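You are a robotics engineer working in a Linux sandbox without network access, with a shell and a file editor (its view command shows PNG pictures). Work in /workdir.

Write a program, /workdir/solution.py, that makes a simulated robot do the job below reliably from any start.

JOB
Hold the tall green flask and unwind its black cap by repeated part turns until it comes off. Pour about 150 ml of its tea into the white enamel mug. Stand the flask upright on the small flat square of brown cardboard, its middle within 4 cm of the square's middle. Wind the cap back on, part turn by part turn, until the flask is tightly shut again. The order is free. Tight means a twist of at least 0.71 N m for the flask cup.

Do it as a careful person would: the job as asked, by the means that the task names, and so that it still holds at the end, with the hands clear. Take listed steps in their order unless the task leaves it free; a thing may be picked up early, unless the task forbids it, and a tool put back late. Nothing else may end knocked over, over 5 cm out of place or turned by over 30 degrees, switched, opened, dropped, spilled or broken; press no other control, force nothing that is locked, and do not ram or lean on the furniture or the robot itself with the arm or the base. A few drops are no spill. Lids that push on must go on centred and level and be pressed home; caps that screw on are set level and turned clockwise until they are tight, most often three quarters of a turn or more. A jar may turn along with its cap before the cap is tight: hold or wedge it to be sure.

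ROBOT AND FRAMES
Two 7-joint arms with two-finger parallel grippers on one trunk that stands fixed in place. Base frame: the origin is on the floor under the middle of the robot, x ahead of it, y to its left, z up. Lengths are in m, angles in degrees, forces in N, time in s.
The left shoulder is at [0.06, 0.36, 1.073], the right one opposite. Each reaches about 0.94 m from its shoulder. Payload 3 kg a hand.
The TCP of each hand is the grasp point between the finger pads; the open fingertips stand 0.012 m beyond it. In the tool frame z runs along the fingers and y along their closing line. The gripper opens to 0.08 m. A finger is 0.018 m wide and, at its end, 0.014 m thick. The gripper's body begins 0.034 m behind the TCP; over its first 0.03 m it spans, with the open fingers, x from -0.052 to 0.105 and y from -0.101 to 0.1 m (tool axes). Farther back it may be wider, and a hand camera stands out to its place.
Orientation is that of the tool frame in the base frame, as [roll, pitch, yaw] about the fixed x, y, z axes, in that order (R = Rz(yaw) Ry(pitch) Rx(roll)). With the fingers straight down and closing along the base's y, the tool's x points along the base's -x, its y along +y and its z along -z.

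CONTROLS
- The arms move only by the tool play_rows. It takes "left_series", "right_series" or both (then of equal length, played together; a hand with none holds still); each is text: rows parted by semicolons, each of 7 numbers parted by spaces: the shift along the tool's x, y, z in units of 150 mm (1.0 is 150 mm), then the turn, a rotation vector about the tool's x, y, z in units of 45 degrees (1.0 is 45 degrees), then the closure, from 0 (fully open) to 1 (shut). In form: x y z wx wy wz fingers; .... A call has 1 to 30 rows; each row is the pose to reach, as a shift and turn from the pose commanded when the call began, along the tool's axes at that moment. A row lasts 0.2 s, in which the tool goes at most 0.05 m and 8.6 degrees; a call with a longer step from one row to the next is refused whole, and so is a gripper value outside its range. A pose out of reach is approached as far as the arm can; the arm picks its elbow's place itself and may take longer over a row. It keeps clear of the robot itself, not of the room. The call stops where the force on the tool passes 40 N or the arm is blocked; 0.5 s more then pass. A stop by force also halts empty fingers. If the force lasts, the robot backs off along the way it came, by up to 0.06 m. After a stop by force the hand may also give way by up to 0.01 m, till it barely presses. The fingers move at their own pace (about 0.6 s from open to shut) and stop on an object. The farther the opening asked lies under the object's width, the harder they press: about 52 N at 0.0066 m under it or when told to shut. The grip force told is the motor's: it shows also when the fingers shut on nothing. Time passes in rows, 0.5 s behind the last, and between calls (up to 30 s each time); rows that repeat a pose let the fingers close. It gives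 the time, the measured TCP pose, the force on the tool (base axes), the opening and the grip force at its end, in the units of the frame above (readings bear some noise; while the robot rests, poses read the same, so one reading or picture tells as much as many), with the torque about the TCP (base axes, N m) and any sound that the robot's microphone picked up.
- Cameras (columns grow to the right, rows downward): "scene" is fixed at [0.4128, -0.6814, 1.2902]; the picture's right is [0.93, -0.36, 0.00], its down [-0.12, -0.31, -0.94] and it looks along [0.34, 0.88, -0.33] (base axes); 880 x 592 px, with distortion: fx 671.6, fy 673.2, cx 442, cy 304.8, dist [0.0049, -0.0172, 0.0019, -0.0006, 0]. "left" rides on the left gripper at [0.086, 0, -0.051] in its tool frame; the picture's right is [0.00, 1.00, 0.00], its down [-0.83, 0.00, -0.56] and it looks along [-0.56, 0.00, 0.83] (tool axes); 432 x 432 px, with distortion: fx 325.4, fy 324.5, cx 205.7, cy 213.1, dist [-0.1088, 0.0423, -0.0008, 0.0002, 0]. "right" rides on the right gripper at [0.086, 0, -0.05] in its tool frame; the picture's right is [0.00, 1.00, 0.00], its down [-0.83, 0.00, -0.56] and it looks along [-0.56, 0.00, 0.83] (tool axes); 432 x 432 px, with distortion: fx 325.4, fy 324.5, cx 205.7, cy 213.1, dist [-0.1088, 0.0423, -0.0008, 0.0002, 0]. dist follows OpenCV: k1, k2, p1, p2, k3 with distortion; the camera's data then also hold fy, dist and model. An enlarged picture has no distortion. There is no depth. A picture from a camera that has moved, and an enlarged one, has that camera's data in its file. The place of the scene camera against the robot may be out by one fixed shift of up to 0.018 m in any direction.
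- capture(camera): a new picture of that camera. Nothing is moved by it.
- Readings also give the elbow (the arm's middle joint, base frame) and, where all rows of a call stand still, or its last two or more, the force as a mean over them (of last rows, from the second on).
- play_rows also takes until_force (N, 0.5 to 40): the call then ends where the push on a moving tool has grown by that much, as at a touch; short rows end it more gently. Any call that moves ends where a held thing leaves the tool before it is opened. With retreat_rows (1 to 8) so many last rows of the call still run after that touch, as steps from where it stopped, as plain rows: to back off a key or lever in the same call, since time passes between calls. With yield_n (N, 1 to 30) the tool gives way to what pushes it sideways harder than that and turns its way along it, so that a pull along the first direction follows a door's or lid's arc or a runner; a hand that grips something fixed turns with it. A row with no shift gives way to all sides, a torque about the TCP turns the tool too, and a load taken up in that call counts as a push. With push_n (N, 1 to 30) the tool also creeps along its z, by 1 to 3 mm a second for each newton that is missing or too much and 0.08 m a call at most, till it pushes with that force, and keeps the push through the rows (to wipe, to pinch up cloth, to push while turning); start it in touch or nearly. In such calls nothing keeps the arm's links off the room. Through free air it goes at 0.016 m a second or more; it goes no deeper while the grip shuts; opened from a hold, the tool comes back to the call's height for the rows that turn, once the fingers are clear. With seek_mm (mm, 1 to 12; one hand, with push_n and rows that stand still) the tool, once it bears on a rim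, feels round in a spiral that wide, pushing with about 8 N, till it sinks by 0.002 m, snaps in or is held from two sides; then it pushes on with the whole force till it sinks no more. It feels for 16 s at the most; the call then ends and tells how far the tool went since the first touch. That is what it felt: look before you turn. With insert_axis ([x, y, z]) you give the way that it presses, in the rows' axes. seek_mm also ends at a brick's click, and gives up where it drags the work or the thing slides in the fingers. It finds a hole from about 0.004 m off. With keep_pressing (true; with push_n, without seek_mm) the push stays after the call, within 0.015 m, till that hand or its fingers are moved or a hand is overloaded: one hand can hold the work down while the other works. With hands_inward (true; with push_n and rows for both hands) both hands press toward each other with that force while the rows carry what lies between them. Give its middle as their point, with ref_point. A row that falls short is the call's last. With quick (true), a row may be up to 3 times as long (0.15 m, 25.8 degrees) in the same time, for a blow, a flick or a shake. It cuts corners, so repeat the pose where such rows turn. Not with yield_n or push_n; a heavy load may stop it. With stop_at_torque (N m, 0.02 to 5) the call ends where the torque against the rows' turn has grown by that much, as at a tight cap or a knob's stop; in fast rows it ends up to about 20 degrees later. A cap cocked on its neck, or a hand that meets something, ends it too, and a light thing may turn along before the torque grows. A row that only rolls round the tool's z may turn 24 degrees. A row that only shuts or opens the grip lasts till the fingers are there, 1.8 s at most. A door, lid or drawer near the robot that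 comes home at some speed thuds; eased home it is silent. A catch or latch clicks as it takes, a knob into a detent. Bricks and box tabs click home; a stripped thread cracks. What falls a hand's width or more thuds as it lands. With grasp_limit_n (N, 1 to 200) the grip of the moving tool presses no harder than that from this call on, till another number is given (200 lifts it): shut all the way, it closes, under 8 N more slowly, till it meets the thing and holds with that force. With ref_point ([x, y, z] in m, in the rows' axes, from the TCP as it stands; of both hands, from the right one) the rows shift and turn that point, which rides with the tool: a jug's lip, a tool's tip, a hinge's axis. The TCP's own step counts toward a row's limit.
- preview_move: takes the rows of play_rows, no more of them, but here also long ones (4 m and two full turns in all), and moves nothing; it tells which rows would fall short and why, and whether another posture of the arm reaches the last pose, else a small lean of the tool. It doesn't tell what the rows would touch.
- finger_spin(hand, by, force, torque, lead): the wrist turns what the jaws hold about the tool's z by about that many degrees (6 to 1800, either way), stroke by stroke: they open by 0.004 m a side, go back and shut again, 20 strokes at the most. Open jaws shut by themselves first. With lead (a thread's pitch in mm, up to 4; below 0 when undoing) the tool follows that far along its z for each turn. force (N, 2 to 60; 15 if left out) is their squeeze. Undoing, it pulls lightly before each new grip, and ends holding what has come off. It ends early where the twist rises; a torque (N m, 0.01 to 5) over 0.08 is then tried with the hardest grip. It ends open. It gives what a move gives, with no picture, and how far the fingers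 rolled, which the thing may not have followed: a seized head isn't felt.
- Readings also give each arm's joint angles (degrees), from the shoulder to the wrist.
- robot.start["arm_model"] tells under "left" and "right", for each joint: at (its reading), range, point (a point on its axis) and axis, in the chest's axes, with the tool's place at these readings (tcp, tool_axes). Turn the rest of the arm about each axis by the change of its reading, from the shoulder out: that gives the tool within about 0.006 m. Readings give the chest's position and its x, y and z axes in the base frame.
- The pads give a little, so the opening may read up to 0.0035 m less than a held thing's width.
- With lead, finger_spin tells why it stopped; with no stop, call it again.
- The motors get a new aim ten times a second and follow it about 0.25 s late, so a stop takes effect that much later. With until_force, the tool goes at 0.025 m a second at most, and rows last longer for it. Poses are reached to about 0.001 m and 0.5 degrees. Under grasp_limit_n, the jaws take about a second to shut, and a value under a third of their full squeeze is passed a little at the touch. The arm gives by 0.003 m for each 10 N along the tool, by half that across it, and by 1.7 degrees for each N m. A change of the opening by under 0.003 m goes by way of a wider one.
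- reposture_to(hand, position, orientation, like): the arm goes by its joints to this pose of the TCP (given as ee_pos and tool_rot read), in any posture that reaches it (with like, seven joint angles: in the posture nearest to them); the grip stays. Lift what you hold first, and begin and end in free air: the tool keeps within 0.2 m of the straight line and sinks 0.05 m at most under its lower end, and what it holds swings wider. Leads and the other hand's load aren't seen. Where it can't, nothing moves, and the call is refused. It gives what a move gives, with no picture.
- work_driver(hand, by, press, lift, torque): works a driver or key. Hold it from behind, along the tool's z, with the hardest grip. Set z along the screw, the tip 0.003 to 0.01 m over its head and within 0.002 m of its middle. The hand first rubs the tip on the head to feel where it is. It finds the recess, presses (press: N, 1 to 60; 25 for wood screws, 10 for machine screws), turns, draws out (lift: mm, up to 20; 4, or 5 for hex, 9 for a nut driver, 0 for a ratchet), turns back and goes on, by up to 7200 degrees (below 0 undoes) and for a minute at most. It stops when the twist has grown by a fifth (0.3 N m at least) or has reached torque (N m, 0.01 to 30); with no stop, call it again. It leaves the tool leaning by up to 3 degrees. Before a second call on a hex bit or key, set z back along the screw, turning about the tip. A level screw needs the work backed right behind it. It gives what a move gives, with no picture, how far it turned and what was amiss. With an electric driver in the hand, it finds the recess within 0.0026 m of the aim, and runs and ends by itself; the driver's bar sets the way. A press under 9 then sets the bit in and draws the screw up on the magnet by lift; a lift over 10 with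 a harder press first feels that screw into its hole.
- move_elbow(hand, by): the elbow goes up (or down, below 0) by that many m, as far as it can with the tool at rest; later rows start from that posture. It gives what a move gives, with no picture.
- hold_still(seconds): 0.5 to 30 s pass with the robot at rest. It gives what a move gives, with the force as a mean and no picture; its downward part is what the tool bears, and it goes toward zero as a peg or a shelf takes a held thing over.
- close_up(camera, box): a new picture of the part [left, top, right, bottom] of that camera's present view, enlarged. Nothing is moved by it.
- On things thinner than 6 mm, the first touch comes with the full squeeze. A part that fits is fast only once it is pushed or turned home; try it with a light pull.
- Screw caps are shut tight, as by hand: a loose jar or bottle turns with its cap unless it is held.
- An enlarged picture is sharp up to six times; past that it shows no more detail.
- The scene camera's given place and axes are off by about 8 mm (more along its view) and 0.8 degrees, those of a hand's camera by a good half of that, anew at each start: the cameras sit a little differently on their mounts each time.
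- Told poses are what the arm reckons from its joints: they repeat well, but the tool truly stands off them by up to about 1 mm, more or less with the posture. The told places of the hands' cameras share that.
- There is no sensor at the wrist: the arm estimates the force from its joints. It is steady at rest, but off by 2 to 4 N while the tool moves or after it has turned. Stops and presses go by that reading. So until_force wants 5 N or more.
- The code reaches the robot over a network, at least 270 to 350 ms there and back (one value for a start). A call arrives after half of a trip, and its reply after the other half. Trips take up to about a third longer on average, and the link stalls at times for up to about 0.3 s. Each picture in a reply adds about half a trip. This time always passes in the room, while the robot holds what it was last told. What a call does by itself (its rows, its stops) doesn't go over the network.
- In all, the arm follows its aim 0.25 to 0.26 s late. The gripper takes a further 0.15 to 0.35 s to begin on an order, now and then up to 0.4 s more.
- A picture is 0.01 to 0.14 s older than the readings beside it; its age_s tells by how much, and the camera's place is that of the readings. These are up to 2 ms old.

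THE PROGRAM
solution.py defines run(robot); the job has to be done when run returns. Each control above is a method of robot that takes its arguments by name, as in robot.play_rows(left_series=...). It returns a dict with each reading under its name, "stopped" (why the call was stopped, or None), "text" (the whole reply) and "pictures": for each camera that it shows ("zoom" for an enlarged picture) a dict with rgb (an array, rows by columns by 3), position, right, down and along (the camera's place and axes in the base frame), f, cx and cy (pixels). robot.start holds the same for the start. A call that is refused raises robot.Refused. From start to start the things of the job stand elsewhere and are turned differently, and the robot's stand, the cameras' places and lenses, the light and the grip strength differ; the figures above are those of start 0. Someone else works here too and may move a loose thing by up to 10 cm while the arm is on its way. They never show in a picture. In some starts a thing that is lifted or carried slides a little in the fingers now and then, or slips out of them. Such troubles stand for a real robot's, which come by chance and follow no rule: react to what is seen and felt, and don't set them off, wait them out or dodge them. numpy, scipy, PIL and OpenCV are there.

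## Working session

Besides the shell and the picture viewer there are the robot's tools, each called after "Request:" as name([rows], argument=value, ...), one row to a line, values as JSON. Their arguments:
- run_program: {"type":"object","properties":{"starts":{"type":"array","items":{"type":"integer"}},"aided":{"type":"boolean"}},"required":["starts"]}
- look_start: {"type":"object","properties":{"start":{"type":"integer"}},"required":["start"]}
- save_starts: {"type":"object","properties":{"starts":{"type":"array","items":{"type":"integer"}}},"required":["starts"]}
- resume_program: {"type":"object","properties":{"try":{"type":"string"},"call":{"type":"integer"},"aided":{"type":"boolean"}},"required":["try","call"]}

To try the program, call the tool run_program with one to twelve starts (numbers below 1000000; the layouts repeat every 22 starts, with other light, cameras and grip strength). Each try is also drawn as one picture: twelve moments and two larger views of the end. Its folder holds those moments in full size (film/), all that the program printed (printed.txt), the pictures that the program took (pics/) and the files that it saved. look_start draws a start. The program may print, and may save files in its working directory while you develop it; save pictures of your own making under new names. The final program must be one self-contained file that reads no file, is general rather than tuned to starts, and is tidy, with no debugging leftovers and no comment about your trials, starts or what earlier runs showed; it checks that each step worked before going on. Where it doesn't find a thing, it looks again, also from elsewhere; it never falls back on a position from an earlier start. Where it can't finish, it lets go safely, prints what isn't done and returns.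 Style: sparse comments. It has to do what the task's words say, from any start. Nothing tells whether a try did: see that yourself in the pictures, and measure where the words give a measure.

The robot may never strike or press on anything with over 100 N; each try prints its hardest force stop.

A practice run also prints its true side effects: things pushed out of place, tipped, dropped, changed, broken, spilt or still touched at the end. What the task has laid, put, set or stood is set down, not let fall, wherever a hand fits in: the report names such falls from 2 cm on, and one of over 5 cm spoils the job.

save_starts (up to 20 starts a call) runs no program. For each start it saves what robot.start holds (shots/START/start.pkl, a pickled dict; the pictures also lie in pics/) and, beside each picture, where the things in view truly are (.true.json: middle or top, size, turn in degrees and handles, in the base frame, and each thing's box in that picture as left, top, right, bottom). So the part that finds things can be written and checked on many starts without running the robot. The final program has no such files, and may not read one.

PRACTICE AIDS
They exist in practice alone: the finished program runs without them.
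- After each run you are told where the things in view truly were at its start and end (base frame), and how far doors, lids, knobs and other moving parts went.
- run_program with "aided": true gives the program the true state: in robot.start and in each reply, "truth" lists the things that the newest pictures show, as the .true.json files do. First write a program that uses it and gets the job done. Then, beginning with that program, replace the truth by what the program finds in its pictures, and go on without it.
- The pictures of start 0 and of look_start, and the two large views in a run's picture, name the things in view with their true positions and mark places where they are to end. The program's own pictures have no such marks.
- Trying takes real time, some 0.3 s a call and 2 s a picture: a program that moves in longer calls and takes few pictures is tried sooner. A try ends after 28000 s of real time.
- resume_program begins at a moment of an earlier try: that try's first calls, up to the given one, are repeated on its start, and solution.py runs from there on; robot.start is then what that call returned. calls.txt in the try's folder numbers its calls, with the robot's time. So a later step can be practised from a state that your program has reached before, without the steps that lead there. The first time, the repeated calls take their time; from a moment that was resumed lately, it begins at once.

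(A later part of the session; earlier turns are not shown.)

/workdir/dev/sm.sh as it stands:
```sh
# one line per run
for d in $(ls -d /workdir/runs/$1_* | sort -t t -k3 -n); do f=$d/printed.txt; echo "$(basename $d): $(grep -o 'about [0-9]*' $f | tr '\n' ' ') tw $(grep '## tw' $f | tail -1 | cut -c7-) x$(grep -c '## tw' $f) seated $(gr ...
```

Request:
run_program(starts=[2042,2087,130555,2099,2024,3001,3002,3003,3004,3005], aided=true)

```text
start 2042: the program ran to its end; ended at 222 s after 147 calls; force stops 0; side effects: none; picture: runs/040_start2042/film.png
truly, at the start (base frame, m): vacuum flask middle [0.646, -0.049, 0.926], turned -2.0 degrees; enamel mug middle [0.763, -0.185, 0.841], turned 0.0 degrees; cardboard scrap middle [0.604, -0.191, 0.802], turned -99.0 degrees; flask cup middle [0.646, -0.049, 1.032], turned -2.0 degrees
truly, at the end (base frame, m): vacuum flask middle [0.606, -0.194, 0.93], turned -8.0 degrees; enamel mug middle [0.763, -0.185, 0.841], turned 0.0 degrees; cardboard scrap middle [0.605, -0.189, 0.802], turned -99.0 degrees; flask cup middle [0.606, -0.194, 1.036], turned 38.0 degrees; grey tongue panel middle [0.649, -0.29, 0.801], its own corners [[0.72, -0.316, 0.801], [0.72, -0.264, 0.801], [0.591, -0.256, 0.801], [0.591, -0.324, 0.801]], 100% lying open; grey tongue panel middle [0.65, -0.385, 0.801], its own corners [[0.722, -0.404, 0.801], [0.717, -0.352, 0.801], [0.588, -0.358, 0.801], [0.595, -0.425, 0.801]], 100% lying open; grey tongue panel middle [0.65, -0.48, 0.801], its own corners [[0.724, -0.491, 0.801], [0.713, -0.44, 0.801], [0.585, -0.46, 0.801], [0.599, -0.525, 0.801]], 100% lying open; lot card middle [0.81, -0.25, 0.8], turned -90.0 degrees; open plastic bag middle [0.727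, 0.117, 0.824]; kitchen scale tare button middle [0.624, 0.275, 0.819], slid to -0.0 (shut 0.0, open 0.002); right top drawer middle [0.735, -0.43, 0.664], slid to 0.0 (shut 0.0, open 0.33); rubber stamp middle [0.93, -0.295, 0.839], turned -90.0 degrees
truly, parts that move: middle top drawer slides from 0 (shut) to 330 (open) mm: 0 at the start, 0 to 0 on the way, 0 at the end; right top drawer slides from 0 (shut) to 330 (open) mm: 0 at the start, 0 to 0 on the way, 0 at the end; kitchen scale tare button slides from 0 (shut) to 2 (open) mm: -0 at the start, -0 to -0 on the way, -0 at the end

start 2087: the program ran to its end; ended at 269 s after 166 calls; force stops 0; side effects: none; picture: runs/040_start2087/film.png
truly, at the start (base frame, m): vacuum flask middle [0.608, -0.135, 0.926], turned -72.0 degrees; enamel mug middle [0.763, -0.135, 0.841], turned 0.0 degrees; cardboard scrap middle [0.695, 0.013, 0.802], turned -166.0 degrees; flask cup middle [0.608, -0.135, 1.032], turned -72.0 degrees; open plastic bag middle [0.727, 0.167, 0.824]; kitchen scale tare button middle [0.624, 0.325, 0.819], slid to -0.0 (shut 0.0, open 0.002)
truly, at the end (base frame, m): vacuum flask middle [0.692, 0.014, 0.93], turned -64.0 degrees; enamel mug middle [0.763, -0.135, 0.841], turned 0.0 degrees; cardboard scrap middle [0.696, 0.013, 0.802], turned -167.0 degrees; flask cup middle [0.692, 0.014, 1.036], turned -18.0 degrees; grey tongue panel middle [0.649, -0.24, 0.801], its own corners [[0.72, -0.266, 0.801], [0.72, -0.214, 0.801], [0.591, -0.206, 0.801], [0.591, -0.274, 0.801]], 100% lying open; lot card middle [0.81, -0.2, 0.8], turned -90.0 degrees; grey tongue panel middle [0.65, -0.335, 0.801], its own corners [[0.722, -0.354, 0.801],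 [0.717, -0.302, 0.801], [0.588, -0.308, 0.801], [0.595, -0.375, 0.801]], 100% lying open; open plastic bag middle [0.727, 0.167, 0.824]; kitchen scale tare button middle [0.624, 0.325, 0.819], slid to -0.0 (shut 0.0, open 0.002); grey tongue panel middle [0.65, -0.43, 0.801], its own corners [[0.724, -0.441, 0.801], [0.713, -0.39, 0.801], [0.585, -0.41, 0.801], [0.599, -0.475, 0.801]], 100% lying open; rubber stamp middle [0.93, -0.245, 0.839], turned -90.0 degrees; middle top drawer middle [0.734, 0.04, 0.664], slid to 0.0 (shut 0.0, open 0.33); kitchen scale middle [0.71, 0.38, 0.809], turned -90.0 degrees; ink pad middle [0.91, -0.36, 0.808], turned 0.0 degrees; right top drawer middle [0.735, -0.38, 0.664], slid to 0.0 (shut 0.0, open 0.33); clipboard middle [1.02, -0.04, 0.809], turned 0.0 degrees
truly, parts that move: kitchen scale tare button slides from 0 (shut) to 2 (open) mm: -0 at the start, -0 to -0 on the way, -0 at the end; right top drawer slides from 0 (shut) to 330 (open) mm: 0 at the start, 0 to 0 on the way, 0 at the end; middle top drawer slides from 0 (shut) to 330 (open) mm: 0 at the start, 0 to 0 on the way, 0 at the end

start 130555: the program ran to its end; ended at 200 s after 122 calls; force stops 0; side effects: none; picture: runs/040_start130555/film.png
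truly, at the start (base frame, m): vacuum flask middle [0.735, -0.023, 0.926], turned 74.0 degrees; enamel mug middle [0.763, -0.135, 0.841], turned 0.0 degrees; cardboard scrap middle [0.612, -0.034, 0.802], turned 88.0 degrees; flask cup middle [0.735, -0.023, 1.032], turned 73.0 degrees; open plastic bag middle [0.727, 0.167, 0.824]; kitchen scale tare button middle [0.624, 0.325, 0.819], slid to -0.0 (shut 0.0, open 0.002)
truly, at the end (base frame, m): vacuum flask middle [0.613, -0.04, 0.93], turned 76.0 degrees; enamel mug middle [0.763, -0.135, 0.841], turned 0.0 degrees; cardboard scrap middle [0.614, -0.034, 0.802], turned 88.0 degrees; flask cup middle [0.613, -0.04, 1.036], turned 122.0 degrees; grey tongue panel middle [0.649, -0.24, 0.801], its own corners [[0.72, -0.266, 0.801], [0.72, -0.214, 0.801], [0.591, -0.206, 0.801], [0.591, -0.274, 0.801]], 100% lying open; grey tongue panel middle [0.65, -0.335, 0.801], its own corners [[0.722, -0.354, 0.801], [0.717, -0.302, 0.801], [0.588, -0.308, 0.801], [0.595, -0.375, 0.801]], 100% lying open; lot card middle [0.81, -0.2, 0.8], turned -90.0 degrees; grey tongue panel middle [0.65, -0.43, 0.801], its own corners [[0.724, -0.441, 0.801], [0.713, -0.39, 0.801], [0.585, -0.41, 0.801], [0.599, -0.475, 0.801]], 100% lying open; kitchen scale tare button middle [0.624, 0.325, 0.819], slid to -0.0 (shut 0.0, open 0.002); open plastic bag middle [0.727, 0.167, 0.824]; right top drawer middle [0.735, -0.38, 0.664], slid to 0.0 (shut 0.0, open 0.33); middle top drawer middle [0.734, 0.04, 0.664], slid to 0.0 (shut 0.0, open 0.33)
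truly, parts that move: kitchen scale tare button slides from 0 (shut) to 2 (open) mm: -0 at the start, -0 to -0 on the way, -0 at the end; middle top drawer slides from 0 (shut) to 330 (open) mm: 0 at the start, 0 to 0 on the way, 0 at the end; right top drawer slides from 0 (shut) to 330 (open) mm: 0 at the start, 0 to 0 on the way, 0 at the end

start 2099: the program ran to its end; ended at 190 s after 127 calls; force stops 0; side effects: none; picture: runs/040_start2099/film.png
truly, at the start (base frame, m): vacuum flask middle [0.623, -0.123, 0.926], turned 151.0 degrees; enamel mug middle [0.763, -0.135, 0.841], turned 0.0 degrees; cardboard scrap middle [0.649, 0.0, 0.802], turned 103.0 degrees; flask cup middle [0.623, -0.123, 1.032], turned 151.0 degrees
truly, at the end (base frame, m): vacuum flask middle [0.642, -0.005, 0.93], turned 174.0 degrees; enamel mug middle [0.763, -0.135, 0.841], turned 0.0 degrees; cardboard scrap middle [0.649, 0.0, 0.802], turned 103.0 degrees; flask cup middle [0.642, -0.005, 1.036], turned -148.0 degrees; grey tongue panel middle [0.649, -0.24, 0.801], its own corners [[0.72, -0.266, 0.801], [0.72, -0.214, 0.801], [0.591, -0.206, 0.801], [0.591, -0.274, 0.801]], 100% lying open; grey tongue panel middle [0.65, -0.335, 0.801], its own corners [[0.722, -0.354, 0.801], [0.717, -0.302, 0.801], [0.588, -0.308, 0.801], [0.595, -0.375, 0.801]], 100% lying open; lot card middle [0.81, -0.2, 0.8], turned -90.0 degrees; grey tongue panel middle [0.65, -0.43, 0.801], its own corners [[0.724, -0.441, 0.801], [0.713, -0.39, 0.801], [0.585, -0.41, 0.801], [0.599, -0.475, 0.801]], 100% lying open; kitchen scale tare button middle [0.624, 0.325, 0.819], slid to -0.0 (shut 0.0, open 0.002); open plastic bag middle [0.727, 0.167,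 0.824]; rubber stamp middle [0.93, -0.245, 0.839], turned -90.0 degrees; middle top drawer middle [0.734, 0.04, 0.664], slid to 0.0 (shut 0.0, open 0.33); kitchen scale middle [0.71, 0.38, 0.809], turned -90.0 degrees; right top drawer middle [0.735, -0.38, 0.664], slid to 0.0 (shut 0.0, open 0.33); ink pad middle [0.91, -0.36, 0.808], turned 0.0 degrees
truly, parts that move: right top drawer slides from 0 (shut) to 330 (open) mm: 0 at the start, 0 to 0 on the way, 0 at the end; middle top drawer slides from 0 (shut) to 330 (open) mm: 0 at the start, 0 to 0 on the way, 0 at the end; kitchen scale tare button slides from 0 (shut) to 2 (open) mm: -0 at the start, -0 to -0 on the way, -0 at the end

start 2024: the program ran to its end; ended at 216 s after 134 calls; force stops 0; side effects: none; picture: runs/040_start2024/film.png
truly, at the start (base frame, m): vacuum flask middle [0.843, 0.012, 0.926], turned -85.0 degrees; enamel mug middle [0.863, -0.085, 0.841], turned 0.0 degrees; cardboard scrap middle [0.708, -0.076, 0.802], turned -62.0 degrees; flask cup middle [0.843, 0.012, 1.032], turned -85.0 degrees
truly, at the end (base frame, m): vacuum flask middle [0.713, -0.081, 0.93], turned -81.0 degrees; enamel mug middle [0.863, -0.085, 0.841], turned 0.0 degrees; cardboard scrap middle [0.709, -0.076, 0.802], turned -62.0 degrees; flask cup middle [0.713, -0.081, 1.036], turned -33.0 degrees; grey tongue panel middle [0.749, -0.19, 0.801], its own corners [[0.82, -0.216, 0.801], [0.82, -0.164, 0.801], [0.691, -0.156, 0.801], [0.691, -0.224, 0.801]], 100% lying open; grey tongue panel middle [0.75, -0.285, 0.801], its own corners [[0.822, -0.304, 0.801], [0.817, -0.252, 0.801], [0.688, -0.258, 0.801], [0.695, -0.325, 0.801]], 100% lying open; grey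 tongue panel middle [0.75, -0.38, 0.801], its own corners [[0.824, -0.391, 0.801], [0.813, -0.34, 0.801], [0.685, -0.36, 0.801], [0.699, -0.425, 0.801]], 100% lying open; lot card middle [0.91, -0.15, 0.8], turned -90.0 degrees; right top drawer middle [0.835, -0.33, 0.664], slid to 0.0 (shut 0.0, open 0.33); open plastic bag middle [0.827, 0.217, 0.824]; kitchen scale tare button middle [0.724, 0.375, 0.819], slid to -0.0 (shut 0.0, open 0.002); rubber stamp middle [1.03, -0.195, 0.839], turned -90.0 degrees; ink pad middle [1.01, -0.31, 0.808], turned 0.0 degrees
truly, parts that move: middle top drawer slides from 0 (shut) to 330 (open) mm: 0 at the start, 0 to 0 on the way, 0 at the end; right top drawer slides from 0 (shut) to 330 (open) mm: 0 at the start, 0 to 0 on the way, 0 at the end; kitchen scale tare button slides from 0 (shut) to 2 (open) mm: -0 at the start, -0 to -0 on the way, -0 at the end

start 3001: the program ran to its end; ended at 199 s after 128 calls; force stops 0; side effects: none; picture: runs/040_start3001/film.png
truly, at the start (base frame, m): vacuum flask middle [0.623, -0.123, 0.926], turned 151.0 degrees; enamel mug middle [0.763, -0.135, 0.841], turned 0.0 degrees; cardboard scrap middle [0.649, 0.0, 0.802], turned 103.0 degrees; flask cup middle [0.623, -0.123, 1.032], turned 151.0 degrees; grey tongue panel middle [0.65, -0.335, 0.801], its own corners [[0.722, -0.354, 0.801], [0.717, -0.302, 0.801], [0.588, -0.308, 0.801], [0.595, -0.375, 0.801]], 100% lying open; grey tongue panel middle [0.65, -0.43, 0.801], its own corners [[0.724, -0.441, 0.801], [0.713, -0.39, 0.801], [0.585, -0.41, 0.801], [0.599, -0.475, 0.801]], 100% lying open; grey tongue panel middle [0.649, -0.24, 0.801], its own corners [[0.72, -0.266, 0.801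], [0.72, -0.214, 0.801], [0.591, -0.206, 0.801], [0.591, -0.274, 0.801]], 100% lying open
truly, at the end (base frame, m): vacuum flask middle [0.651, -0.005, 0.93], turned 167.0 degrees; enamel mug middle [0.763, -0.135, 0.841], turned 0.0 degrees; cardboard scrap middle [0.649, 0.0, 0.802], turned 103.0 degrees; flask cup middle [0.651, -0.005, 1.036], turned -154.0 degrees; grey tongue panel middle [0.649, -0.24, 0.801], its own corners [[0.72, -0.266, 0.801], [0.72, -0.214, 0.801], [0.591, -0.206, 0.801], [0.591, -0.274, 0.801]], 100% lying open; grey tongue panel middle [0.65, -0.335, 0.801], its own corners [[0.722, -0.354, 0.801], [0.717, -0.302, 0.801], [0.588, -0.308, 0.801], [0.595, -0.375, 0.801]], 100% lying open; lot card middle [0.81, -0.2, 0.8], turned -90.0 degrees; grey tongue panel middle [0.65, -0.43, 0.801], its own corners [[0.724, -0.441, 0.801], [0.713, -0.39, 0.801], [0.585, -0.41, 0.801], [0.599, -0.475, 0.801]], 100% lying open; kitchen scale tare button middle [0.624, 0.325, 0.819], slid to -0.0 (shut 0.0, open 0.002); open plastic bag middle [0.727, 0.167, 0.824]; rubber stamp middle [0.93, -0.245, 0.839], turned -90.0 degrees; middle top drawer middle [0.734, 0.04, 0.664], slid to 0.0 (shut 0.0, open 0.33); kitchen scale middle [0.71, 0.38, 0.809], turned -90.0 degrees; right top drawer middle [0.735, -0.38, 0.664], slid to 0.0 (shut 0.0, open 0.33); ink pad middle [0.91, -0.36, 0.808], turned 0.0 degrees
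truly, parts that move: right top drawer slides from 0 (shut) to 330 (open) mm: 0 at the start, 0 to 0 on the way, 0 at the end; middle top drawer slides from 0 (shut) to 330 (open) mm: 0 at the start, 0 to 0 on the way, 0 at the end; kitchen scale tare button slides from 0 (shut) to 2 (open) mm: -0 at the start, -0 to -0 on the way, -0 at the end

start 3002: the program ran to its end; ended at 233 s after 151 calls; force stops 0; side effects: none; picture: runs/040_start3002/film.png
truly, at the start (base frame, m): vacuum flask middle [0.779, -0.022, 0.926], turned -38.0 degrees; enamel mug middle [0.813, -0.135, 0.841], turned 0.0 degrees; cardboard scrap middle [0.654, -0.049, 0.802], turned -16.0 degrees; flask cup middle [0.779, -0.022, 1.032], turned -38.0 degrees; open plastic bag middle [0.777, 0.167, 0.824]; kitchen scale tare button middle [0.674, 0.325, 0.819], slid to -0.0 (shut 0.0, open 0.002); grey tongue panel middle [0.699, -0.24, 0.801], its own corners [[0.77, -0.266, 0.801], [0.77, -0.214, 0.801], [0.641, -0.206, 0.801], [0.641, -0.274, 0.801]], 100% lying open; grey tongue panel middle [0.7, -0.335, 0.801], its own corners [[0.772, -0.354, 0.801], [0.767, -0.302, 0.801], [0.638, -0.308, 0.801], [0.645, -0.375, 0.801]], 100% lying open
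truly, at the end (base frame, m): vacuum flask middle [0.655, -0.051, 0.93], turned -40.0 degrees; enamel mug middle [0.813, -0.135, 0.841], turned 0.0 degrees; cardboard scrap middle [0.654, -0.049, 0.802], turned -17.0 degrees; flask cup middle [0.655, -0.051, 1.036], turned 5.0 degrees; grey tongue panel middle [0.699, -0.24, 0.801], its own corners [[0.77, -0.266, 0.801], [0.77, -0.214, 0.801], [0.641, -0.206, 0.801], [0.641, -0.274, 0.801]], 100% lying open; grey tongue panel middle [0.7, -0.335, 0.801], its own corners [[0.772, -0.354, 0.801], [0.767, -0.302, 0.801], [0.638, -0.308, 0.801], [0.645, -0.375, 0.801]], 100% lying open; grey tongue panel middle [0.7, -0.43, 0.801], its own corners [[0.774, -0.441, 0.801], [0.763, -0.39, 0.801], [0.635, -0.41, 0.801], [0.649, -0.475, 0.801]], 100% lying open; lot card middle [0.86, -0.2, 0.8], turned -90.0 degrees; kitchen scale tare button middle [0.674, 0.325, 0.819], slid to -0.0 (shut 0.0, open 0.002); open plastic bag middle [0.777, 0.167, 0.824]; right top drawer middle [0.785, -0.38, 0.664], slid to 0.0 (shut 0.0, open 0.33); middle top drawer middle [0.784, 0.04, 0.664], slid to 0.0 (shut 0.0, open 0.33)
truly, parts that move: kitchen scale tare button slides from 0 (shut) to 2 (open) mm: -0 at the start, -0 to -0 on the way, -0 at the end; middle top drawer slides from 0 (shut) to 330 (open) mm: 0 at the start, 0 to 0 on the way, 0 at the end; right top drawer slides from 0 (shut) to 330 (open) mm: 0 at the start, 0 to 0 on the way, 0 at the end

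start 3003: the program ran to its end; ended at 217 s after 139 calls; force stops 0; side effects: none; picture: runs/040_start3003/film.png
truly, at the start (base frame, m): vacuum flask middle [0.557, -0.5, 0.926], turned 99.0 degrees; enamel mug middle [0.48, -0.599, 0.841], turned -45.0 degrees; cardboard scrap middle [0.448, -0.393, 0.802], turned 156.0 degrees; flask cup middle [0.557, -0.5, 1.032], turned 99.0 degrees; grey tongue panel middle [0.325, -0.593, 0.801], its own corners [[0.357, -0.662, 0.801], [0.393, -0.625, 0.801], [0.307, -0.528, 0.801], [0.26, -0.576, 0.801]], 100% lying open
truly, at the end (base frame, m): vacuum flask middle [0.446, -0.394, 0.93], turned 134.0 degrees; enamel mug middle [0.48, -0.599, 0.841], turned -45.0 degrees; cardboard scrap middle [0.449, -0.393, 0.802], turned 156.0 degrees; flask cup middle [0.446, -0.394, 1.036], turned -179.0 degrees; grey tongue panel middle [0.325, -0.593, 0.801], its own corners [[0.357, -0.662, 0.801], [0.393, -0.625, 0.801], [0.307, -0.528, 0.801], [0.26, -0.576, 0.801]], 100% lying open; grey tongue panel middle [0.258, -0.661, 0.801], its own corners [[0.296, -0.725, 0.801], [0.329, -0.685, 0.801], [0.233, -0.598, 0.801], [0.191, -0.65, 0.801]], 100% lying open; lot card middle [0.467, -0.679, 0.8], turned -135.0 degrees; grey tongue panel middle [0.191, -0.728, 0.801], its own corners [[0.236, -0.788, 0.801], [0.264, -0.745, 0.801], [0.16, -0.668, 0.801], [0.123, -0.724, 0.801]], 100% lying open; rubber stamp middle [0.52, -0.795, 0.839], turned -135.0 degrees; open plastic bag middle [0.667, -0.36, 0.824]; middle top drawer middle [0.583, -0.455, 0.664], slid to 0.0 (shut 0.0, open 0.33); ink pad middle [0.424, -0.863, 0.808], turned -45.0 degrees; right top drawer middle [0.287, -0.753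, 0.664], slid to 0.0 (shut 0.0, open 0.33)
truly, parts that move: middle top drawer slides from 0 (shut) to 330 (open) mm: 0 at the start, 0 to 0 on the way, 0 at the end; kitchen scale tare button slides from 0 (shut) to 2 (open) mm: -0 at the start, -0 to -0 on the way, -0 at the end; right top drawer slides from 0 (shut) to 330 (open) mm: 0 at the start, 0 to 0 on the way, 0 at the end

start 3004: the program ran to its end; ended at 206 s after 123 calls; force stops 0; side effects: none; picture: runs/040_start3004/film.png
truly, at the start (base frame, m): vacuum flask middle [0.729, -0.058, 0.926], turned -15.0 degrees; enamel mug middle [0.763, -0.185, 0.841], turned 0.0 degrees; cardboard scrap middle [0.591, -0.118, 0.802], turned -116.0 degrees; flask cup middle [0.729, -0.058, 1.032], turned -15.0 degrees; kitchen scale tare button middle [0.624, 0.275, 0.819], slid to -0.0 (shut 0.0, open 0.002); open plastic bag middle [0.727, 0.117, 0.824]; grey tongue panel middle [0.649, -0.29, 0.801], its own corners [[0.72, -0.316, 0.801], [0.72, -0.264, 0.801], [0.591, -0.256, 0.801], [0.591, -0.324, 0.801]], 100% lying open; grey tongue panel middle [0.65, -0.385, 0.801], its own corners [[0.722, -0.404, 0.801], [0.717, -0.352, 0.801], [0.588, -0.358, 0.801], [0.595, -0.425, 0.801]], 100% lying open
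truly, at the end (base frame, m): vacuum flask middle [0.587, -0.117, 0.93], turned -17.0 degrees; enamel mug middle [0.763, -0.185, 0.841], turned 0.0 degrees; cardboard scrap middle [0.59, -0.117, 0.802], turned -116.0 degrees; flask cup middle [0.587, -0.117, 1.036], turned 32.0 degrees; grey tongue panel middle [0.649, -0.29, 0.801], its own corners [[0.72, -0.316, 0.801], [0.72, -0.264, 0.801], [0.591, -0.256, 0.801], [0.591, -0.324, 0.801]], 100% lying open; grey tongue panel middle [0.65, -0.385, 0.801], its own corners [[0.722, -0.404, 0.801], [0.717, -0.352, 0.801], [0.588, -0.358, 0.801], [0.595, -0.425, 0.801]], 100% lying open; lot card middle [0.81, -0.25, 0.8], turned -90.0 degrees; kitchen scale tare button middle [0.624, 0.275, 0.819], slid to -0.0 (shut 0.0, open 0.002); open plastic bag middle [0.727, 0.117, 0.824]; right top drawer middle [0.735, -0.43, 0.664], slid to 0.0 (shut 0.0, open 0.33)
truly, parts that move: kitchen scale tare button slides from 0 (shut) to 2 (open) mm: -0 at the start, -0 to -0 on the way, -0 at the end; middle top drawer slides from 0 (shut) to 330 (open) mm: 0 at the start, 0 to 0 on the way, 0 at the end; right top drawer slides from 0 (shut) to 330 (open) mm: 0 at the start, 0 to 0 on the way, 0 at the end

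start 3005: the program ran to its end; ended at 206 s after 137 calls; force stops 0; side effects: none; picture: runs/040_start3005/film.png
truly, at the start (base frame, m): vacuum flask middle [0.812, 0.014, 0.926], turned 161.0 degrees; enamel mug middle [0.813, -0.135, 0.841], turned 0.0 degrees; cardboard scrap middle [0.652, -0.106, 0.802], turned -2.0 degrees; flask cup middle [0.812, 0.014, 1.032], turned 161.0 degrees; grey tongue panel middle [0.699, -0.24, 0.801], its own corners [[0.77, -0.266, 0.801], [0.77, -0.214, 0.801], [0.641, -0.206, 0.801], [0.641, -0.274, 0.801]], 100% lying open; grey tongue panel middle [0.7, -0.335, 0.801], its own corners [[0.772, -0.354, 0.801], [0.767, -0.302, 0.801], [0.638, -0.308, 0.801], [0.645, -0.375, 0.801]], 100% lying open; grey tongue panel middle [0.7, -0.43, 0.801], its own corners [[0.774, -0.441, 0.801], [0.763, -0.39, 0.801], [0.635, -0.41, 0.801], [0.649, -0.475, 0.801]], 100% lying open
truly, at the end (base frame, m): vacuum flask middle [0.649, -0.107, 0.93], turned 161.0 degrees; enamel mug middle [0.813, -0.135, 0.841], turned 0.0 degrees; cardboard scrap middle [0.653, -0.104, 0.802], turned -2.0 degrees; flask cup middle [0.649, -0.107, 1.036], turned -152.0 degrees; grey tongue panel middle [0.699, -0.24, 0.801], its own corners [[0.77, -0.266, 0.801], [0.77, -0.214, 0.801], [0.641, -0.206, 0.801], [0.641, -0.274, 0.801]], 100% lying open; grey tongue panel middle [0.7, -0.335, 0.801], its own corners [[0.772, -0.354, 0.801], [0.767, -0.302, 0.801], [0.638, -0.308, 0.801], [0.645, -0.375, 0.801]], 100% lying open; lot card middle [0.86, -0.2, 0.8], turned -90.0 degrees; kitchen scale tare button middle [0.674, 0.325, 0.819], slid to -0.0 (shut 0.0, open 0.002); open plastic bag middle [0.777, 0.167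, 0.824]; right top drawer middle [0.785, -0.38, 0.664], slid to 0.0 (shut 0.0, open 0.33)
truly, parts that move: middle top drawer slides from 0 (shut) to 330 (open) mm: 0 at the start, 0 to 0 on the way, 0 at the end; right top drawer slides from 0 (shut) to 330 (open) mm: 0 at the start, 0 to 0 on the way, 0 at the end; kitchen scale tare button slides from 0 (shut) to 2 (open) mm: -0 at the start, -0 to -0 on the way, -0 at the end
```

```bash
cd /workdir && sh dev/sm.sh 040; ls dev; wc -l dev/vision.py dev/arms.py dev/job.py dev/devlog.py
```

```text
040_start2024: about 152  tw 1.17 x2 seated 0.0003  
040_start2042: about 164  tw 1.29 x2 seated -0.0007  1 ## SETBACK seat_cap the flask slid in the fingers|
040_start2087: about 147  tw 1.25 x8 seated 0.0034  1 ## SETBACK seat_cap the flask slid in the fingers|
040_start2099: about 154  tw 1.16 x3 seated -0.0004  
040_start3001: about 152  tw 1.21 x2 seated 0.0001  
040_start3002: about 142  tw 1.18 x8 seated 0.0044  1 ## SETBACK pour the flask slid in the fingers|
040_start3003: about 157  tw 1.24 x8 seated -0.0017  
040_start3004: about 150  tw 1.18 x6 seated -0.0013  
040_start3005: about 157  tw 1.17 x7 seated 0.0  
040_start130555: about 150  tw 1.18 x3 seated -0.0003  
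arms.py
arms_v1.py
base.py
br.sh
cal.pkl
capset.py
cp.sh
cq.sh
devlog.py
e1.py
e2.py
e3.py
e4.py
e5.py
e6.py
ed.py
expl.py
fin.py
job.py
job_v1.py
kin.py
ld.py
mk.sh
mont.py
old_heldcap.py
pr.sh
sl.py
sm.sh
t10.py
t11.py
t12.py
t13.py
t14.py
t15.py
t16.py
t17.py
t18.py
t19.py
t2.py
t20.py
t21.py
t22.py
t23.py
t24.py
t25.py
t26.py
t27.py
t28.py
t29.py
t3.py
t4.py
t5.py
t6.py
t7.py
t8.py
t9.py
t_det.py
t_feat.py
t_fing.py
v0.py
vision.py
vision_v1.py
x1.py
x2.py
x3.py
x4.py
x5.py
  428 dev/vision.py
  174 dev/arms.py
  613 dev/job.py
   48 dev/devlog.py
 1263 total
```

```bash
cd /workdir && cat dev/fin.py dev/mk.sh dev/sm.sh; python3 dev/fin.py; wc -l solution.py; sed -n 1,420p solution.py
```

```text
import re
s=''.join(open('/workdir/dev/'+f).read() for f in ('vision.py','arms.py','job.py'))
s='\n'.join(l for l in s.split('\n') if not re.match(r'\s*(note\(|DEBUG)',l))
s=re.sub(r'\n{4,}','\n\n\n',s)
assert 'DEBUG' not in s and 'note(' not in s
open('/workdir/solution.py','w').write(s.rstrip()+'\n')
compile(s,'solution.py','exec')
print(len(s.split('\n')), max(map(len,s.split('\n'))))
cd /workdir/dev; cat vision.py arms.py job.py devlog.py $@ > ../solution.py; python3 -m py_compile ../solution.py
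# one line per run
for d in $(ls -d /workdir/runs/$1_* | sort -t t -k3 -n); do f=$d/printed.txt; echo "$(basename $d): $(grep -o 'about [0-9]*' $f | tr '\n' ' ') tw $(grep '## tw' $f | tail -1 | cut -c7-) x$(grep -c '## tw' $f) seated $(grep '## seated' $f | cut -c11- | tr '\n' ' ') $(grep -E 'SETBACK|REFUS|Error|heard|leant|Not done' $f | sed 's/^ *//' | cut -c1-70 | uniq -c | sed 's/^ *//' | tr '\n' '|')"; done
1186 117
1185 solution.py
"""Uncap the flask, pour a measure of tea, cap it again and stand it on the cardboard.

The right hand holds the flask from the side. The left hand works the cap from above,
and its camera watches the level in the mug.
"""
from collections import Counter
from itertools import product

import cv2
import numpy as np
from scipy import ndimage
from scipy.optimize import least_squares
from scipy.spatial.transform import Rotation

BENCH_Z = 0.800
BODY_RADIUS = 0.038
SHOULDER_HEIGHT, NECK_RADIUS, FLASK_HEIGHT = 0.193, 0.0275, 0.253
CAP_RADIUS, CAP_HEIGHT, CAP_TOP = 0.037, 0.066, 0.265
CAP_PROFILE = np.array([(-0.033, 0.0365), (-0.027, 0.0365), (0.027, 0.034), (0.031, 0.0325), (0.033, 0.029)])
RIM_RADIUS, RIM_TUBE, RIM_HEIGHT = 0.043, 0.0014, 0.079
MUG_BORE, MUG_DEPTH = 0.0395, 0.0755
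CARD_SIZE, CARD_THICKNESS = (0.100, 0.075), 0.004

CELL = 0.002
UP = np.array([0.0, 0.0, 1.0])


def norm(v):
    return np.linalg.norm(v, axis=-1)


def unit(v):
    return v / norm(v)[..., None]


def level(degrees):
    """The horizontal unit vector of a bearing."""
    a = np.radians(degrees)
    return np.stack([np.cos(a), np.sin(a), 0 * a], axis=-1)


def bearing(v):
    return np.degrees(np.arctan2(v[1], v[0]))


def apart(a, b):
    return norm(np.asarray(a)[..., :2] - np.asarray(b)[..., :2])


def turn(axis, degrees):
    return Rotation.from_rotvec(np.asarray(axis, float) * degrees, degrees=True).as_matrix()


def frame_about(axis):
    """Axes with x along this one and y level."""
    across = level(bearing(axis) + 90)
    return np.c_[axis, across, np.cross(axis, across)]


# ---------------------------------------------------------------- pictures

class View:
    """A picture and its camera, corrected by `mount` (shift, then turn, in camera axes)."""

    def __init__(self, picture, mount=np.zeros(6)):
        axes = np.array([picture["right"], picture["down"], picture["along"]], float)
        self.eye = np.array(picture["position"], float) + mount[:3] @ axes
        self.axes = turn(mount[3:], 1).T @ axes
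        self.focal = np.array([picture["f"], picture.get("fy") or picture["f"]])
        self.centre = np.array([picture["cx"], picture["cy"]])
        self.dist = np.zeros(5) if picture.get("dist") is None else picture["dist"]
        self.size = np.array(picture["rgb"].shape[1::-1])
        self.rgb = cv2.GaussianBlur(picture["rgb"].astype(np.float32), (0, 0), 0.7)
        self.log = np.log(self.rgb + 8)
        self.light, bright = self.log.mean(axis=2), self.log.max(axis=2)
        self.black = np.percentile(bright, 70) - bright - 1.5 * np.maximum(np.ptp(self.log, axis=2) - 0.35, 0)
        self.navy = 0.5 * self.log[..., 2] - 1.5 * self.log[..., 0]
        self.green = self.log[..., 1] - np.maximum(self.log[..., 0], self.log[..., 2])

    def project(self, points):
        local = (np.asarray(points) - self.eye) @ self.axes.T
        depth = np.maximum(local[..., 2], 1e-3)
        x, y = (np.clip(local[..., i] / depth, -1.5, 1.5) for i in (0, 1))
        k1, k2, p1, p2, k3 = self.dist
        r2 = x * x + y * y
        gain = 1 + r2 * (k1 + r2 * (k2 + r2 * k3))
        bent = np.stack([x * gain + 2 * p1 * x * y + p2 * (r2 + 2 * x * x),
                         y * gain + 2 * p2 * x * y + p1 * (r2 + 2 * y * y)], axis=-1)
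        return bent * self.focal + self.centre

    def shows(self, pixels):
        return ((pixels >= 1) & (pixels <= self.size - 2)).all(axis=-1)


def sample(image, pixels):
    if image.ndim == 3:
        return np.stack([sample(image[..., c], pixels) for c in range(3)], axis=-1)
    where = np.moveaxis(pixels[..., ::-1], -1, 0)
    return ndimage.map_coordinates(image, where, order=1, mode="nearest")


def grid(middle, half, z, cell=CELL):
    steps = np.arange(-round(half / cell), round(half / cell) + 1) * cell
    x, y = np.meshgrid(middle[0] + steps, middle[1] + steps, indexing="ij")
    return np.stack([x, y, np.full_like(x, z)], axis=-1)


def peak(points, score):
    at = np.unravel_index(score.argmax(), score.shape)
    return points[at].copy(), score[at]


def mean_under(image, mask):
    kernel = (mask / mask.sum()).astype(np.float32)
    return cv2.filter2D(image.astype(np.float32), -1, kernel, borderType=cv2.BORDER_CONSTANT)


def fit_outline(view, image, outline, start, spread, reaches, least_drop):
    """Fit outline(values) -> (points, outward directions) to where the image falls off.

    Returns the values and the share of the visible outline that lies on such an edge.
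    """
    values = start = np.array(start, float)
    spread = np.broadcast_to(spread, start.shape).astype(float)
    for reach in reaches:
        points, outward = outline(values)
        pixels = view.project(points)
        normals = unit(view.project(points + 1e-4 * outward) - pixels + 1e-12)
        steps = np.arange(-reach - 2, reach + 2.1, 0.25)
        profile = sample(image, pixels[:, None] + steps[:, None] * normals[:, None])
        drop = profile[:, :-16] - profile[:, 16:]
        best = (drop + profile[:, 4:-12] - profile[:, 12:-4]).argmax(axis=1)
        edges = pixels + steps[8 + best, None] * normals
        visible = view.shows(pixels)
        good = visible & view.shows(edges) & (drop[np.arange(len(best)), best] > least_drop)
        if good.sum() < 8:
            return values, 0.0

        def misses(v):
            return ((view.project(outline(v)[0]) - edges) * normals).sum(axis=1)[good]

        def costs(change):
            soft = max(0.8, reach / 5)
            miss = misses(values + spread * change) / soft
            return np.r_[soft * np.sign(miss) * np.sqrt(np.log1p(miss ** 2)), (values - start) / spread + change]

        values = values + spread * least_squares(costs, np.zeros(len(values)), max_nfev=25).x
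    return values, (np.abs(misses(values)) < 2).sum() / max(visible.sum(), len(visible) / 2)


def calibrate_mount(picture, tcp, axes):
    """How a hand camera sits on its mount, from the outline of the open finger pads."""
    view = View(picture)
    points, outward = [], []
    for s in (-1, 1):
        corners = np.array([[8.75, 41.5 * s, 9.9], [8.75, 49.8 * s, 9.9], [8.75, 49.8 * s, -4.55],
                            [-10.4, 49.65 * s, -4.55], [-10.4, 41 * s, -4.55]]) / 1000
        for a, b, n in zip(corners, corners[1:], ([0, 0, 1], [0, s, 0.8], [-0.8, s, 0], [-1, 0, 0])):
            points += list(np.linspace(a, b, 10)[2:-2])
            outward += [n] * 6
    local = (np.array(points) @ axes.T + tcp - view.eye) @ view.axes.T
    outward = unit(np.array(outward, float)) @ axes.T

    def outline(mount):
        return view.eye + (local - mount[:3]) @ turn(mount[3:], 1) @ view.axes, outward

    steps = np.arange(-0.012, 0.0121, 0.001)
    shifts = np.stack(np.meshgrid(steps, steps, 1.75 * steps), axis=-1).reshape(-1, 3)
    shifted = view.eye + (local[::2] - shifts[:, None]) @ view.axes
    dark = np.clip(view.black, 0, 0.9)
    outside, inside = (sample(dark, view.project(shifted + d * outward[::2])) for d in (0.001, -0.001))
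    shift, _ = peak(shifts, (np.clip(inside - outside, -0.4, 0.4) + np.minimum(inside, 0.5)).mean(axis=1))
    return fit_outline(view, -view.light, outline, np.r_[shift, 0, 0, 0],
                       [0.02, 0.02, 0.02, 0.25, 0.25, 1.0], (4, 2), 0.15)


def silhouette(view, foot, axis, heights, radii):
    """Both side lines of a round thing as the camera sees them: points, outward directions."""
    toward = view.eye - foot
    toward = toward - (toward @ axis)[..., None] * axis
    distance = norm(toward)[..., None, None]
    toward = unit(toward)[..., None, :]
    heights, radii = (np.tile(v, 2)[:, None] for v in np.broadcast_arrays(heights, radii))
    side = np.repeat([1, -1], len(heights) // 2)[:, None]
    cos = np.minimum(radii / distance, 0.99)
    outward = cos * toward + side * np.sqrt(1 - cos ** 2) * np.cross(axis, toward)
    return foot[..., None, :] + heights * axis + radii * outward, outward


def ring(view, middle, axis, radius, ways):
    """Points of a circle in these directions from its middle, and outward directions as seen."""
    points = middle + radius * ways
    across = unit(np.cross(np.cross(axis, ways), points - view.eye))
    return points, across * np.sign((across * ways).sum(axis=1, keepdims=True))


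def joined(*outlines):
    return [np.vstack(part) for part in zip(*outlines)]


def contrast(view, image, points, outward):
    outside, inside = (sample(image, view.project(points + d * outward)) for d in (0.0015, -0.0015))
    return np.clip(inside - outside, -0.4, 0.4).mean()


def spot_flask(views, middle, half, cell):
    """The foot of the upright flask to about a cell, or None."""
    feet = grid(middle, half, BENCH_Z, cell)
    heights = np.linspace(0.03, 0.18, 6)
    total = 0
    for view in views:
        green = np.clip((view.green - 0.1) / 0.15, 0, 1)
        points, outward = silhouette(view, feet, UP, heights, BODY_RADIUS)
        inside, outside = (view.project(points + d * outward) for d in (-0.012, 0.012))
        cap = view.project(feet + (CAP_TOP + 0.03) * UP)
        score = view.shows(inside) * (1.3 * sample(green, inside) - 0.3 - sample(green, outside))
        total = total + score.mean(axis=-1) - 0.5 * view.shows(cap) * sample(green, cap)
    foot, score = peak(feet, ndimage.gaussian_filter(total, 0.005 / cell))
    return foot if score > 0.45 else None


def fit_flask(view, foot):
    """The foot and the axis of the standing flask from its two side lines, or None."""
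    def place(v):
        axis = unit(np.r_[v[2:], 1])
        return np.r_[v[:2] - 0.13 * axis[:2], foot[2]], axis

    def outline(v):
        return silhouette(view, *place(v), np.linspace(0.04, 0.18, 24), BODY_RADIUS)

    reach = round(0.014 * view.focal[0] / norm(foot + 0.12 * UP - view.eye))
    values, share = fit_outline(view, view.green, outline, [*foot[:2], 0, 0], 0.03, (reach, 8, 3), 0.08)
    if norm(values[2:]) < 0.04 or share < 0.9:
        values, share = fit_outline(view, view.green, outline, [*values[:2], 0, 0],
                                    [0.03, 0.03, 1e-5, 1e-5], (5, 3), 0.08)
    return place(values) if share > 0.6 else None


def fit_held_flask(view, tcp, axes, capped):
    """The middle of the held flask's shoulder in the tool frame, or None."""
    axis = axes[:, 0]
    ways = level(np.arange(-45, 46, 3) if capped else np.r_[-100:-55:3, 58:101:3]) @ -axes[:, ::-1].T

    def outline(v):
        middle = tcp + axes @ v
        body = silhouette(view, middle, axis, np.linspace(-0.018, -0.009, 4), BODY_RADIUS)
        if capped:
            points, outward = ring(view, middle + 0.0075 * axis, axis, CAP_RADIUS, ways)
            return joined(body, (points, -outward))
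        return joined(body, ring(view, middle, axis, BODY_RADIUS - 0.0005, ways),
                      silhouette(view, middle, axis, np.linspace(0.02, 0.04, 8), NECK_RADIUS))

    image = np.minimum(cv2.GaussianBlur(view.green, (0, 0), 1.2), 0.3)
    start = max(((x, y, z) for x in np.arange(0.012, 0.054, 0.002) for y in (-0.0015, 0, 0.0015)
                 for z in np.arange(-0.002, 0.018, 0.002)), key=lambda v: contrast(view, image, *outline(v)))
    middle, share = fit_outline(view, image, outline, start, 0.01, (12, 8, 5), 0.04)
    return middle if share > 0.4 else None


def spot_mug(views, middle, half):
    """The middle of the mug's rim, a thin dark ring with white inside, or None."""
    margin = 26
    points = grid(middle, half + margin * CELL, BENCH_Z + RIM_HEIGHT)
    inner = np.s_[margin:-margin, margin:-margin]

    def around(image, radius):
        shifts = [np.c_[np.eye(2), -radius / CELL * way[1::-1]] for way in level(np.arange(0, 360, 15))]
        return np.array([cv2.warpAffine(np.float32(image), s, image.shape)[inner] for s in shifts])

    found = []
    for view in views:
        pixels = view.project(points)
        navy, log = sample(view.navy, pixels), sample(view.log, pixels)
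        white = view.shows(pixels) & (np.ptp(log, axis=-1) < 0.55)
        blue = mean_under(log[..., 2] - log[..., 0] > 0.35, norm(grid((0, 0), 0.05, 0)) < 0.05)
        beside = np.maximum(around(navy, RIM_RADIUS - 0.004), around(navy, RIM_RADIUS + 0.004))
        ridge = np.clip((around(navy, RIM_RADIUS) - beside) / 0.06, 0, 1)
        score = (ridge * around(white, RIM_RADIUS - 0.01)).mean(axis=0)
        found.append(peak(points[inner], score * np.clip(1.7 - 6 * blue[inner], 0, 1)))
    rim, score = max(found, key=lambda f: f[1])
    return rim if score > 0.5 else None


def fit_rim(view, rim, height_spread=1e-4):
    """The middle of the mug's rim, refined, or None. Its height follows only from its size."""
    ways = level(np.arange(0, 360, 6.0))

    def outline(middle):
        points, outward = ring(view, middle, UP, RIM_RADIUS, ways)
        return joined((points + RIM_TUBE * outward, outward), (points - RIM_TUBE * outward, -outward))

    reach = max(3, round(0.003 * view.focal[0] / norm(rim - view.eye)))
    middle, share = fit_outline(view, view.navy, outline, rim, [0.01, 0.01, height_spread], (reach, 3), 0.15)
    return middle if share > 0.3 else None


def tea_volume(view, rim):
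    """Millilitres in the mug, from where the tea meets its far wall; None if that is hidden."""
    depths = np.arange(0.008, MUG_DEPTH + 0.009, 0.0005)
    ways = level(bearing(rim - view.eye) + np.arange(-75, 76, 3))
    wall = rim + MUG_BORE * ways - depths[:, None, None] * UP
    sight = view.eye - wall
    through = apart(wall + sight * depths[:, None, None] / sight[..., 2:], rim) < MUG_BORE - 0.001
    log = sample(view.log, view.project(wall))
    clear = through & (log[..., 1] - log[..., 0] < 0.12)
    dark, red = log[..., 0] - 2 * log[..., 2], log[..., 0] - log[..., 2]
    if clear[:20].sum() < 100:
        return None
    tea = clear & (red - np.median(red[:20][clear[:20]]) > 0.09 + 2.5 * depths[:, None])
    above, below, deeper = np.s_[:-14], np.s_[4:-10], np.s_[14:]
    seen = clear[above] & clear[deeper]
    step = np.clip(dark[below] - dark[above], 0, 0.8) * tea[deeper] * seen
    score = ndimage.uniform_filter1d(step.sum(axis=1) / np.maximum(seen.sum(axis=1), 12), 3)
    depth, best = peak(depths[2:-12], score)
    if best < 0.1:
        return 0.0 if tea[-30:].sum() < 0.5 * clear[-30:].sum() else None
    return 1e6 * np.pi * MUG_BORE ** 2 * max(MUG_DEPTH - depth, 0.001)


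def wood_colour(colours, weights):
    """The commonest warm colour (red over green, green over blue), or None."""
    red, yellow = colours[..., 0], colours[..., 1]
    warm = (weights > 0) & (red > 0.1) & (yellow > 0.17) & (red + yellow > 0.44) & (yellow < 0.7)
    if warm.sum() < 500:
        return None
    counts = np.histogram2d(red[warm], yellow[warm], 200, [[0, 1], [0, 1]], weights=(weights * yellow)[warm])[0]
    return peak(grid((0.5, 0.5), 0.5, 0, 0.005)[..., :2] + 0.0025, ndimage.gaussian_filter(counts, 3))[0]


def bench_maps(views, points):
    """How much each point of the bench top looks like bare wood, and like cardboard."""
    wood = card = np.zeros(points.shape[:2])
    near = np.exp(-(apart(points, points.mean(axis=(0, 1))) / 0.3) ** 2)
    for view in views:
        pixels = view.project(points)
        colours = -np.diff(cv2.GaussianBlur(sample(view.log, pixels), (0, 0), 1.0))
        usual = wood_colour(colours, near * view.shows(pixels))
        if usual is not None:
            red, yellow = np.moveaxis(colours - usual, -1, 0)
            full = view.shows(pixels) * np.clip(2.5 - abs(red - 0.005) / 0.03, 0, 1)
            wood = np.maximum(wood, full * np.clip(2.75 - abs(yellow - red) / 0.02, 0, 1))
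            card = np.maximum(card, full * np.clip(2.75 - abs(yellow - red + 0.092) / 0.02, 0, 1))
    return wood, card


def spot_card(views, middle, half, least=0.5):
    """The middle of the cardboard, or None. Parts that are hidden count neither way."""
    points = grid(middle, half, BENCH_Z + CARD_THICKNESS)
    wood, card = bench_maps(views, points)
    offsets = grid((0, 0), 0.08, 0)
    found = []
    for angle in range(0, 180, 10):
        beyond = (abs(offsets @ turn(UP, angle))[..., :2] - np.array(CARD_SIZE) / 2).max(axis=-1)
        border = (beyond > 0.004) & (beyond < 0.014)
        found.append(peak(points, mean_under(card - wood, beyond < 0) - mean_under(card, border)))
    middle, score = max(found, key=lambda f: f[1])
    return middle if score > least else None


def bare_places(views, middle):
    """Places on the bench with a hand's width of bare wood around them."""
    points = grid(middle, 0.3, BENCH_Z)
    bare = mean_under(bench_maps(views, points)[0], norm(grid((0, 0), 0.05, 0)) < 0.05)
    return points[::10, ::10][bare[::10, ::10] > 0.95]


def spot_cap(view, places, least):
    """The one of these places that holds a dark lump of the cap's size, or None."""
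    dark = np.clip((view.black - 0.5) / 0.3, 0, 1)
    pixels = view.project(places)
    scale = view.focal[0] / np.maximum((places - view.eye) @ view.axes[2], 0.05)
    circle = scale[:, None, None] * level(np.arange(0, 360, 20))[:, :2]
    core, inside, outside = (sample(dark, pixels[:, None] + r * circle).mean(axis=1) for r in (0.012, 0.036, 0.056))
    place, score = peak(places, view.shows(pixels) * (core + inside) / 2 - outside)
    return place if score > least else None


def draw_cap(view, middle, axis):
    """How much the cap would darken each pixel; its hollow is darkest."""
    circle = level(np.arange(0, 360, 10))[:, :2] @ frame_about(axis)[:, 1:].T
    hollow = [(CAP_PROFILE[:1] - [0, 0.007], 255)] * int((middle - view.eye) @ axis > CAP_HEIGHT / 2)
    image = np.zeros(view.black.shape, np.uint8)
    for profile, shade in [(CAP_PROFILE, 150)] + hollow:
        pixels = view.project(np.vstack([middle + height * axis + radius * circle for height, radius in profile]))
        cv2.fillConvexPoly(image, cv2.convexHull(np.int32(pixels * 16)), shade, shift=4)
    return image


def match_cap(view, middle, axis):
    """How well the cap's edges fit the picture near this place, and the level shift that fits best."""
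    drawn = draw_cap(view, middle, axis)
    if not drawn.any():
        return 0.0, np.zeros(3)
    room = round(0.012 * view.focal[0] / norm(middle - view.eye))
    left, top, width, height = cv2.boundingRect(drawn)

    def around(image, margin):
        size = width + 2 * margin, height + 2 * margin
        return cv2.getRectSubPix(np.float32(image), size, (left + (width - 1) / 2, top + (height - 1) / 2))

    def edges(part):
        return np.float32(cv2.GaussianBlur(part, (0, 0), 0.06 * room) - cv2.GaussianBlur(part, (0, 0), 0.25 * room))

    dark = np.interp(around(view.black, 3 * room), [0.2, 0.9, 1.3, 2.1], [0, 1, 1.2, 2.2])
    _, score, _, at = cv2.minMaxLoc(cv2.matchTemplate(edges(dark), edges(around(drawn, room)), cv2.TM_CCOEFF_NORMED))
    slopes = (view.project(middle + 0.001 * np.eye(3)[:2]) - view.project(middle)) / 0.001
    return score, np.r_[(np.array(at) - 2 * room) @ np.linalg.pinv(slopes), 0]


def fit_cap(views, poses, least):
    """The best of these poses (middle, axis toward the closed end), shifted as the last view asks; or None."""
    matches = [[match_cap(view, *pose) for view in views] for pose in poses]
    scores = [np.mean([score for score, _ in match]) for match in matches]
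    best = np.argmax(scores)
    middle, axis = poses[best]
    return (middle + matches[best][-1][1], axis) if scores[best] > least else None


# ---------------------------------------------------------------- arms
```

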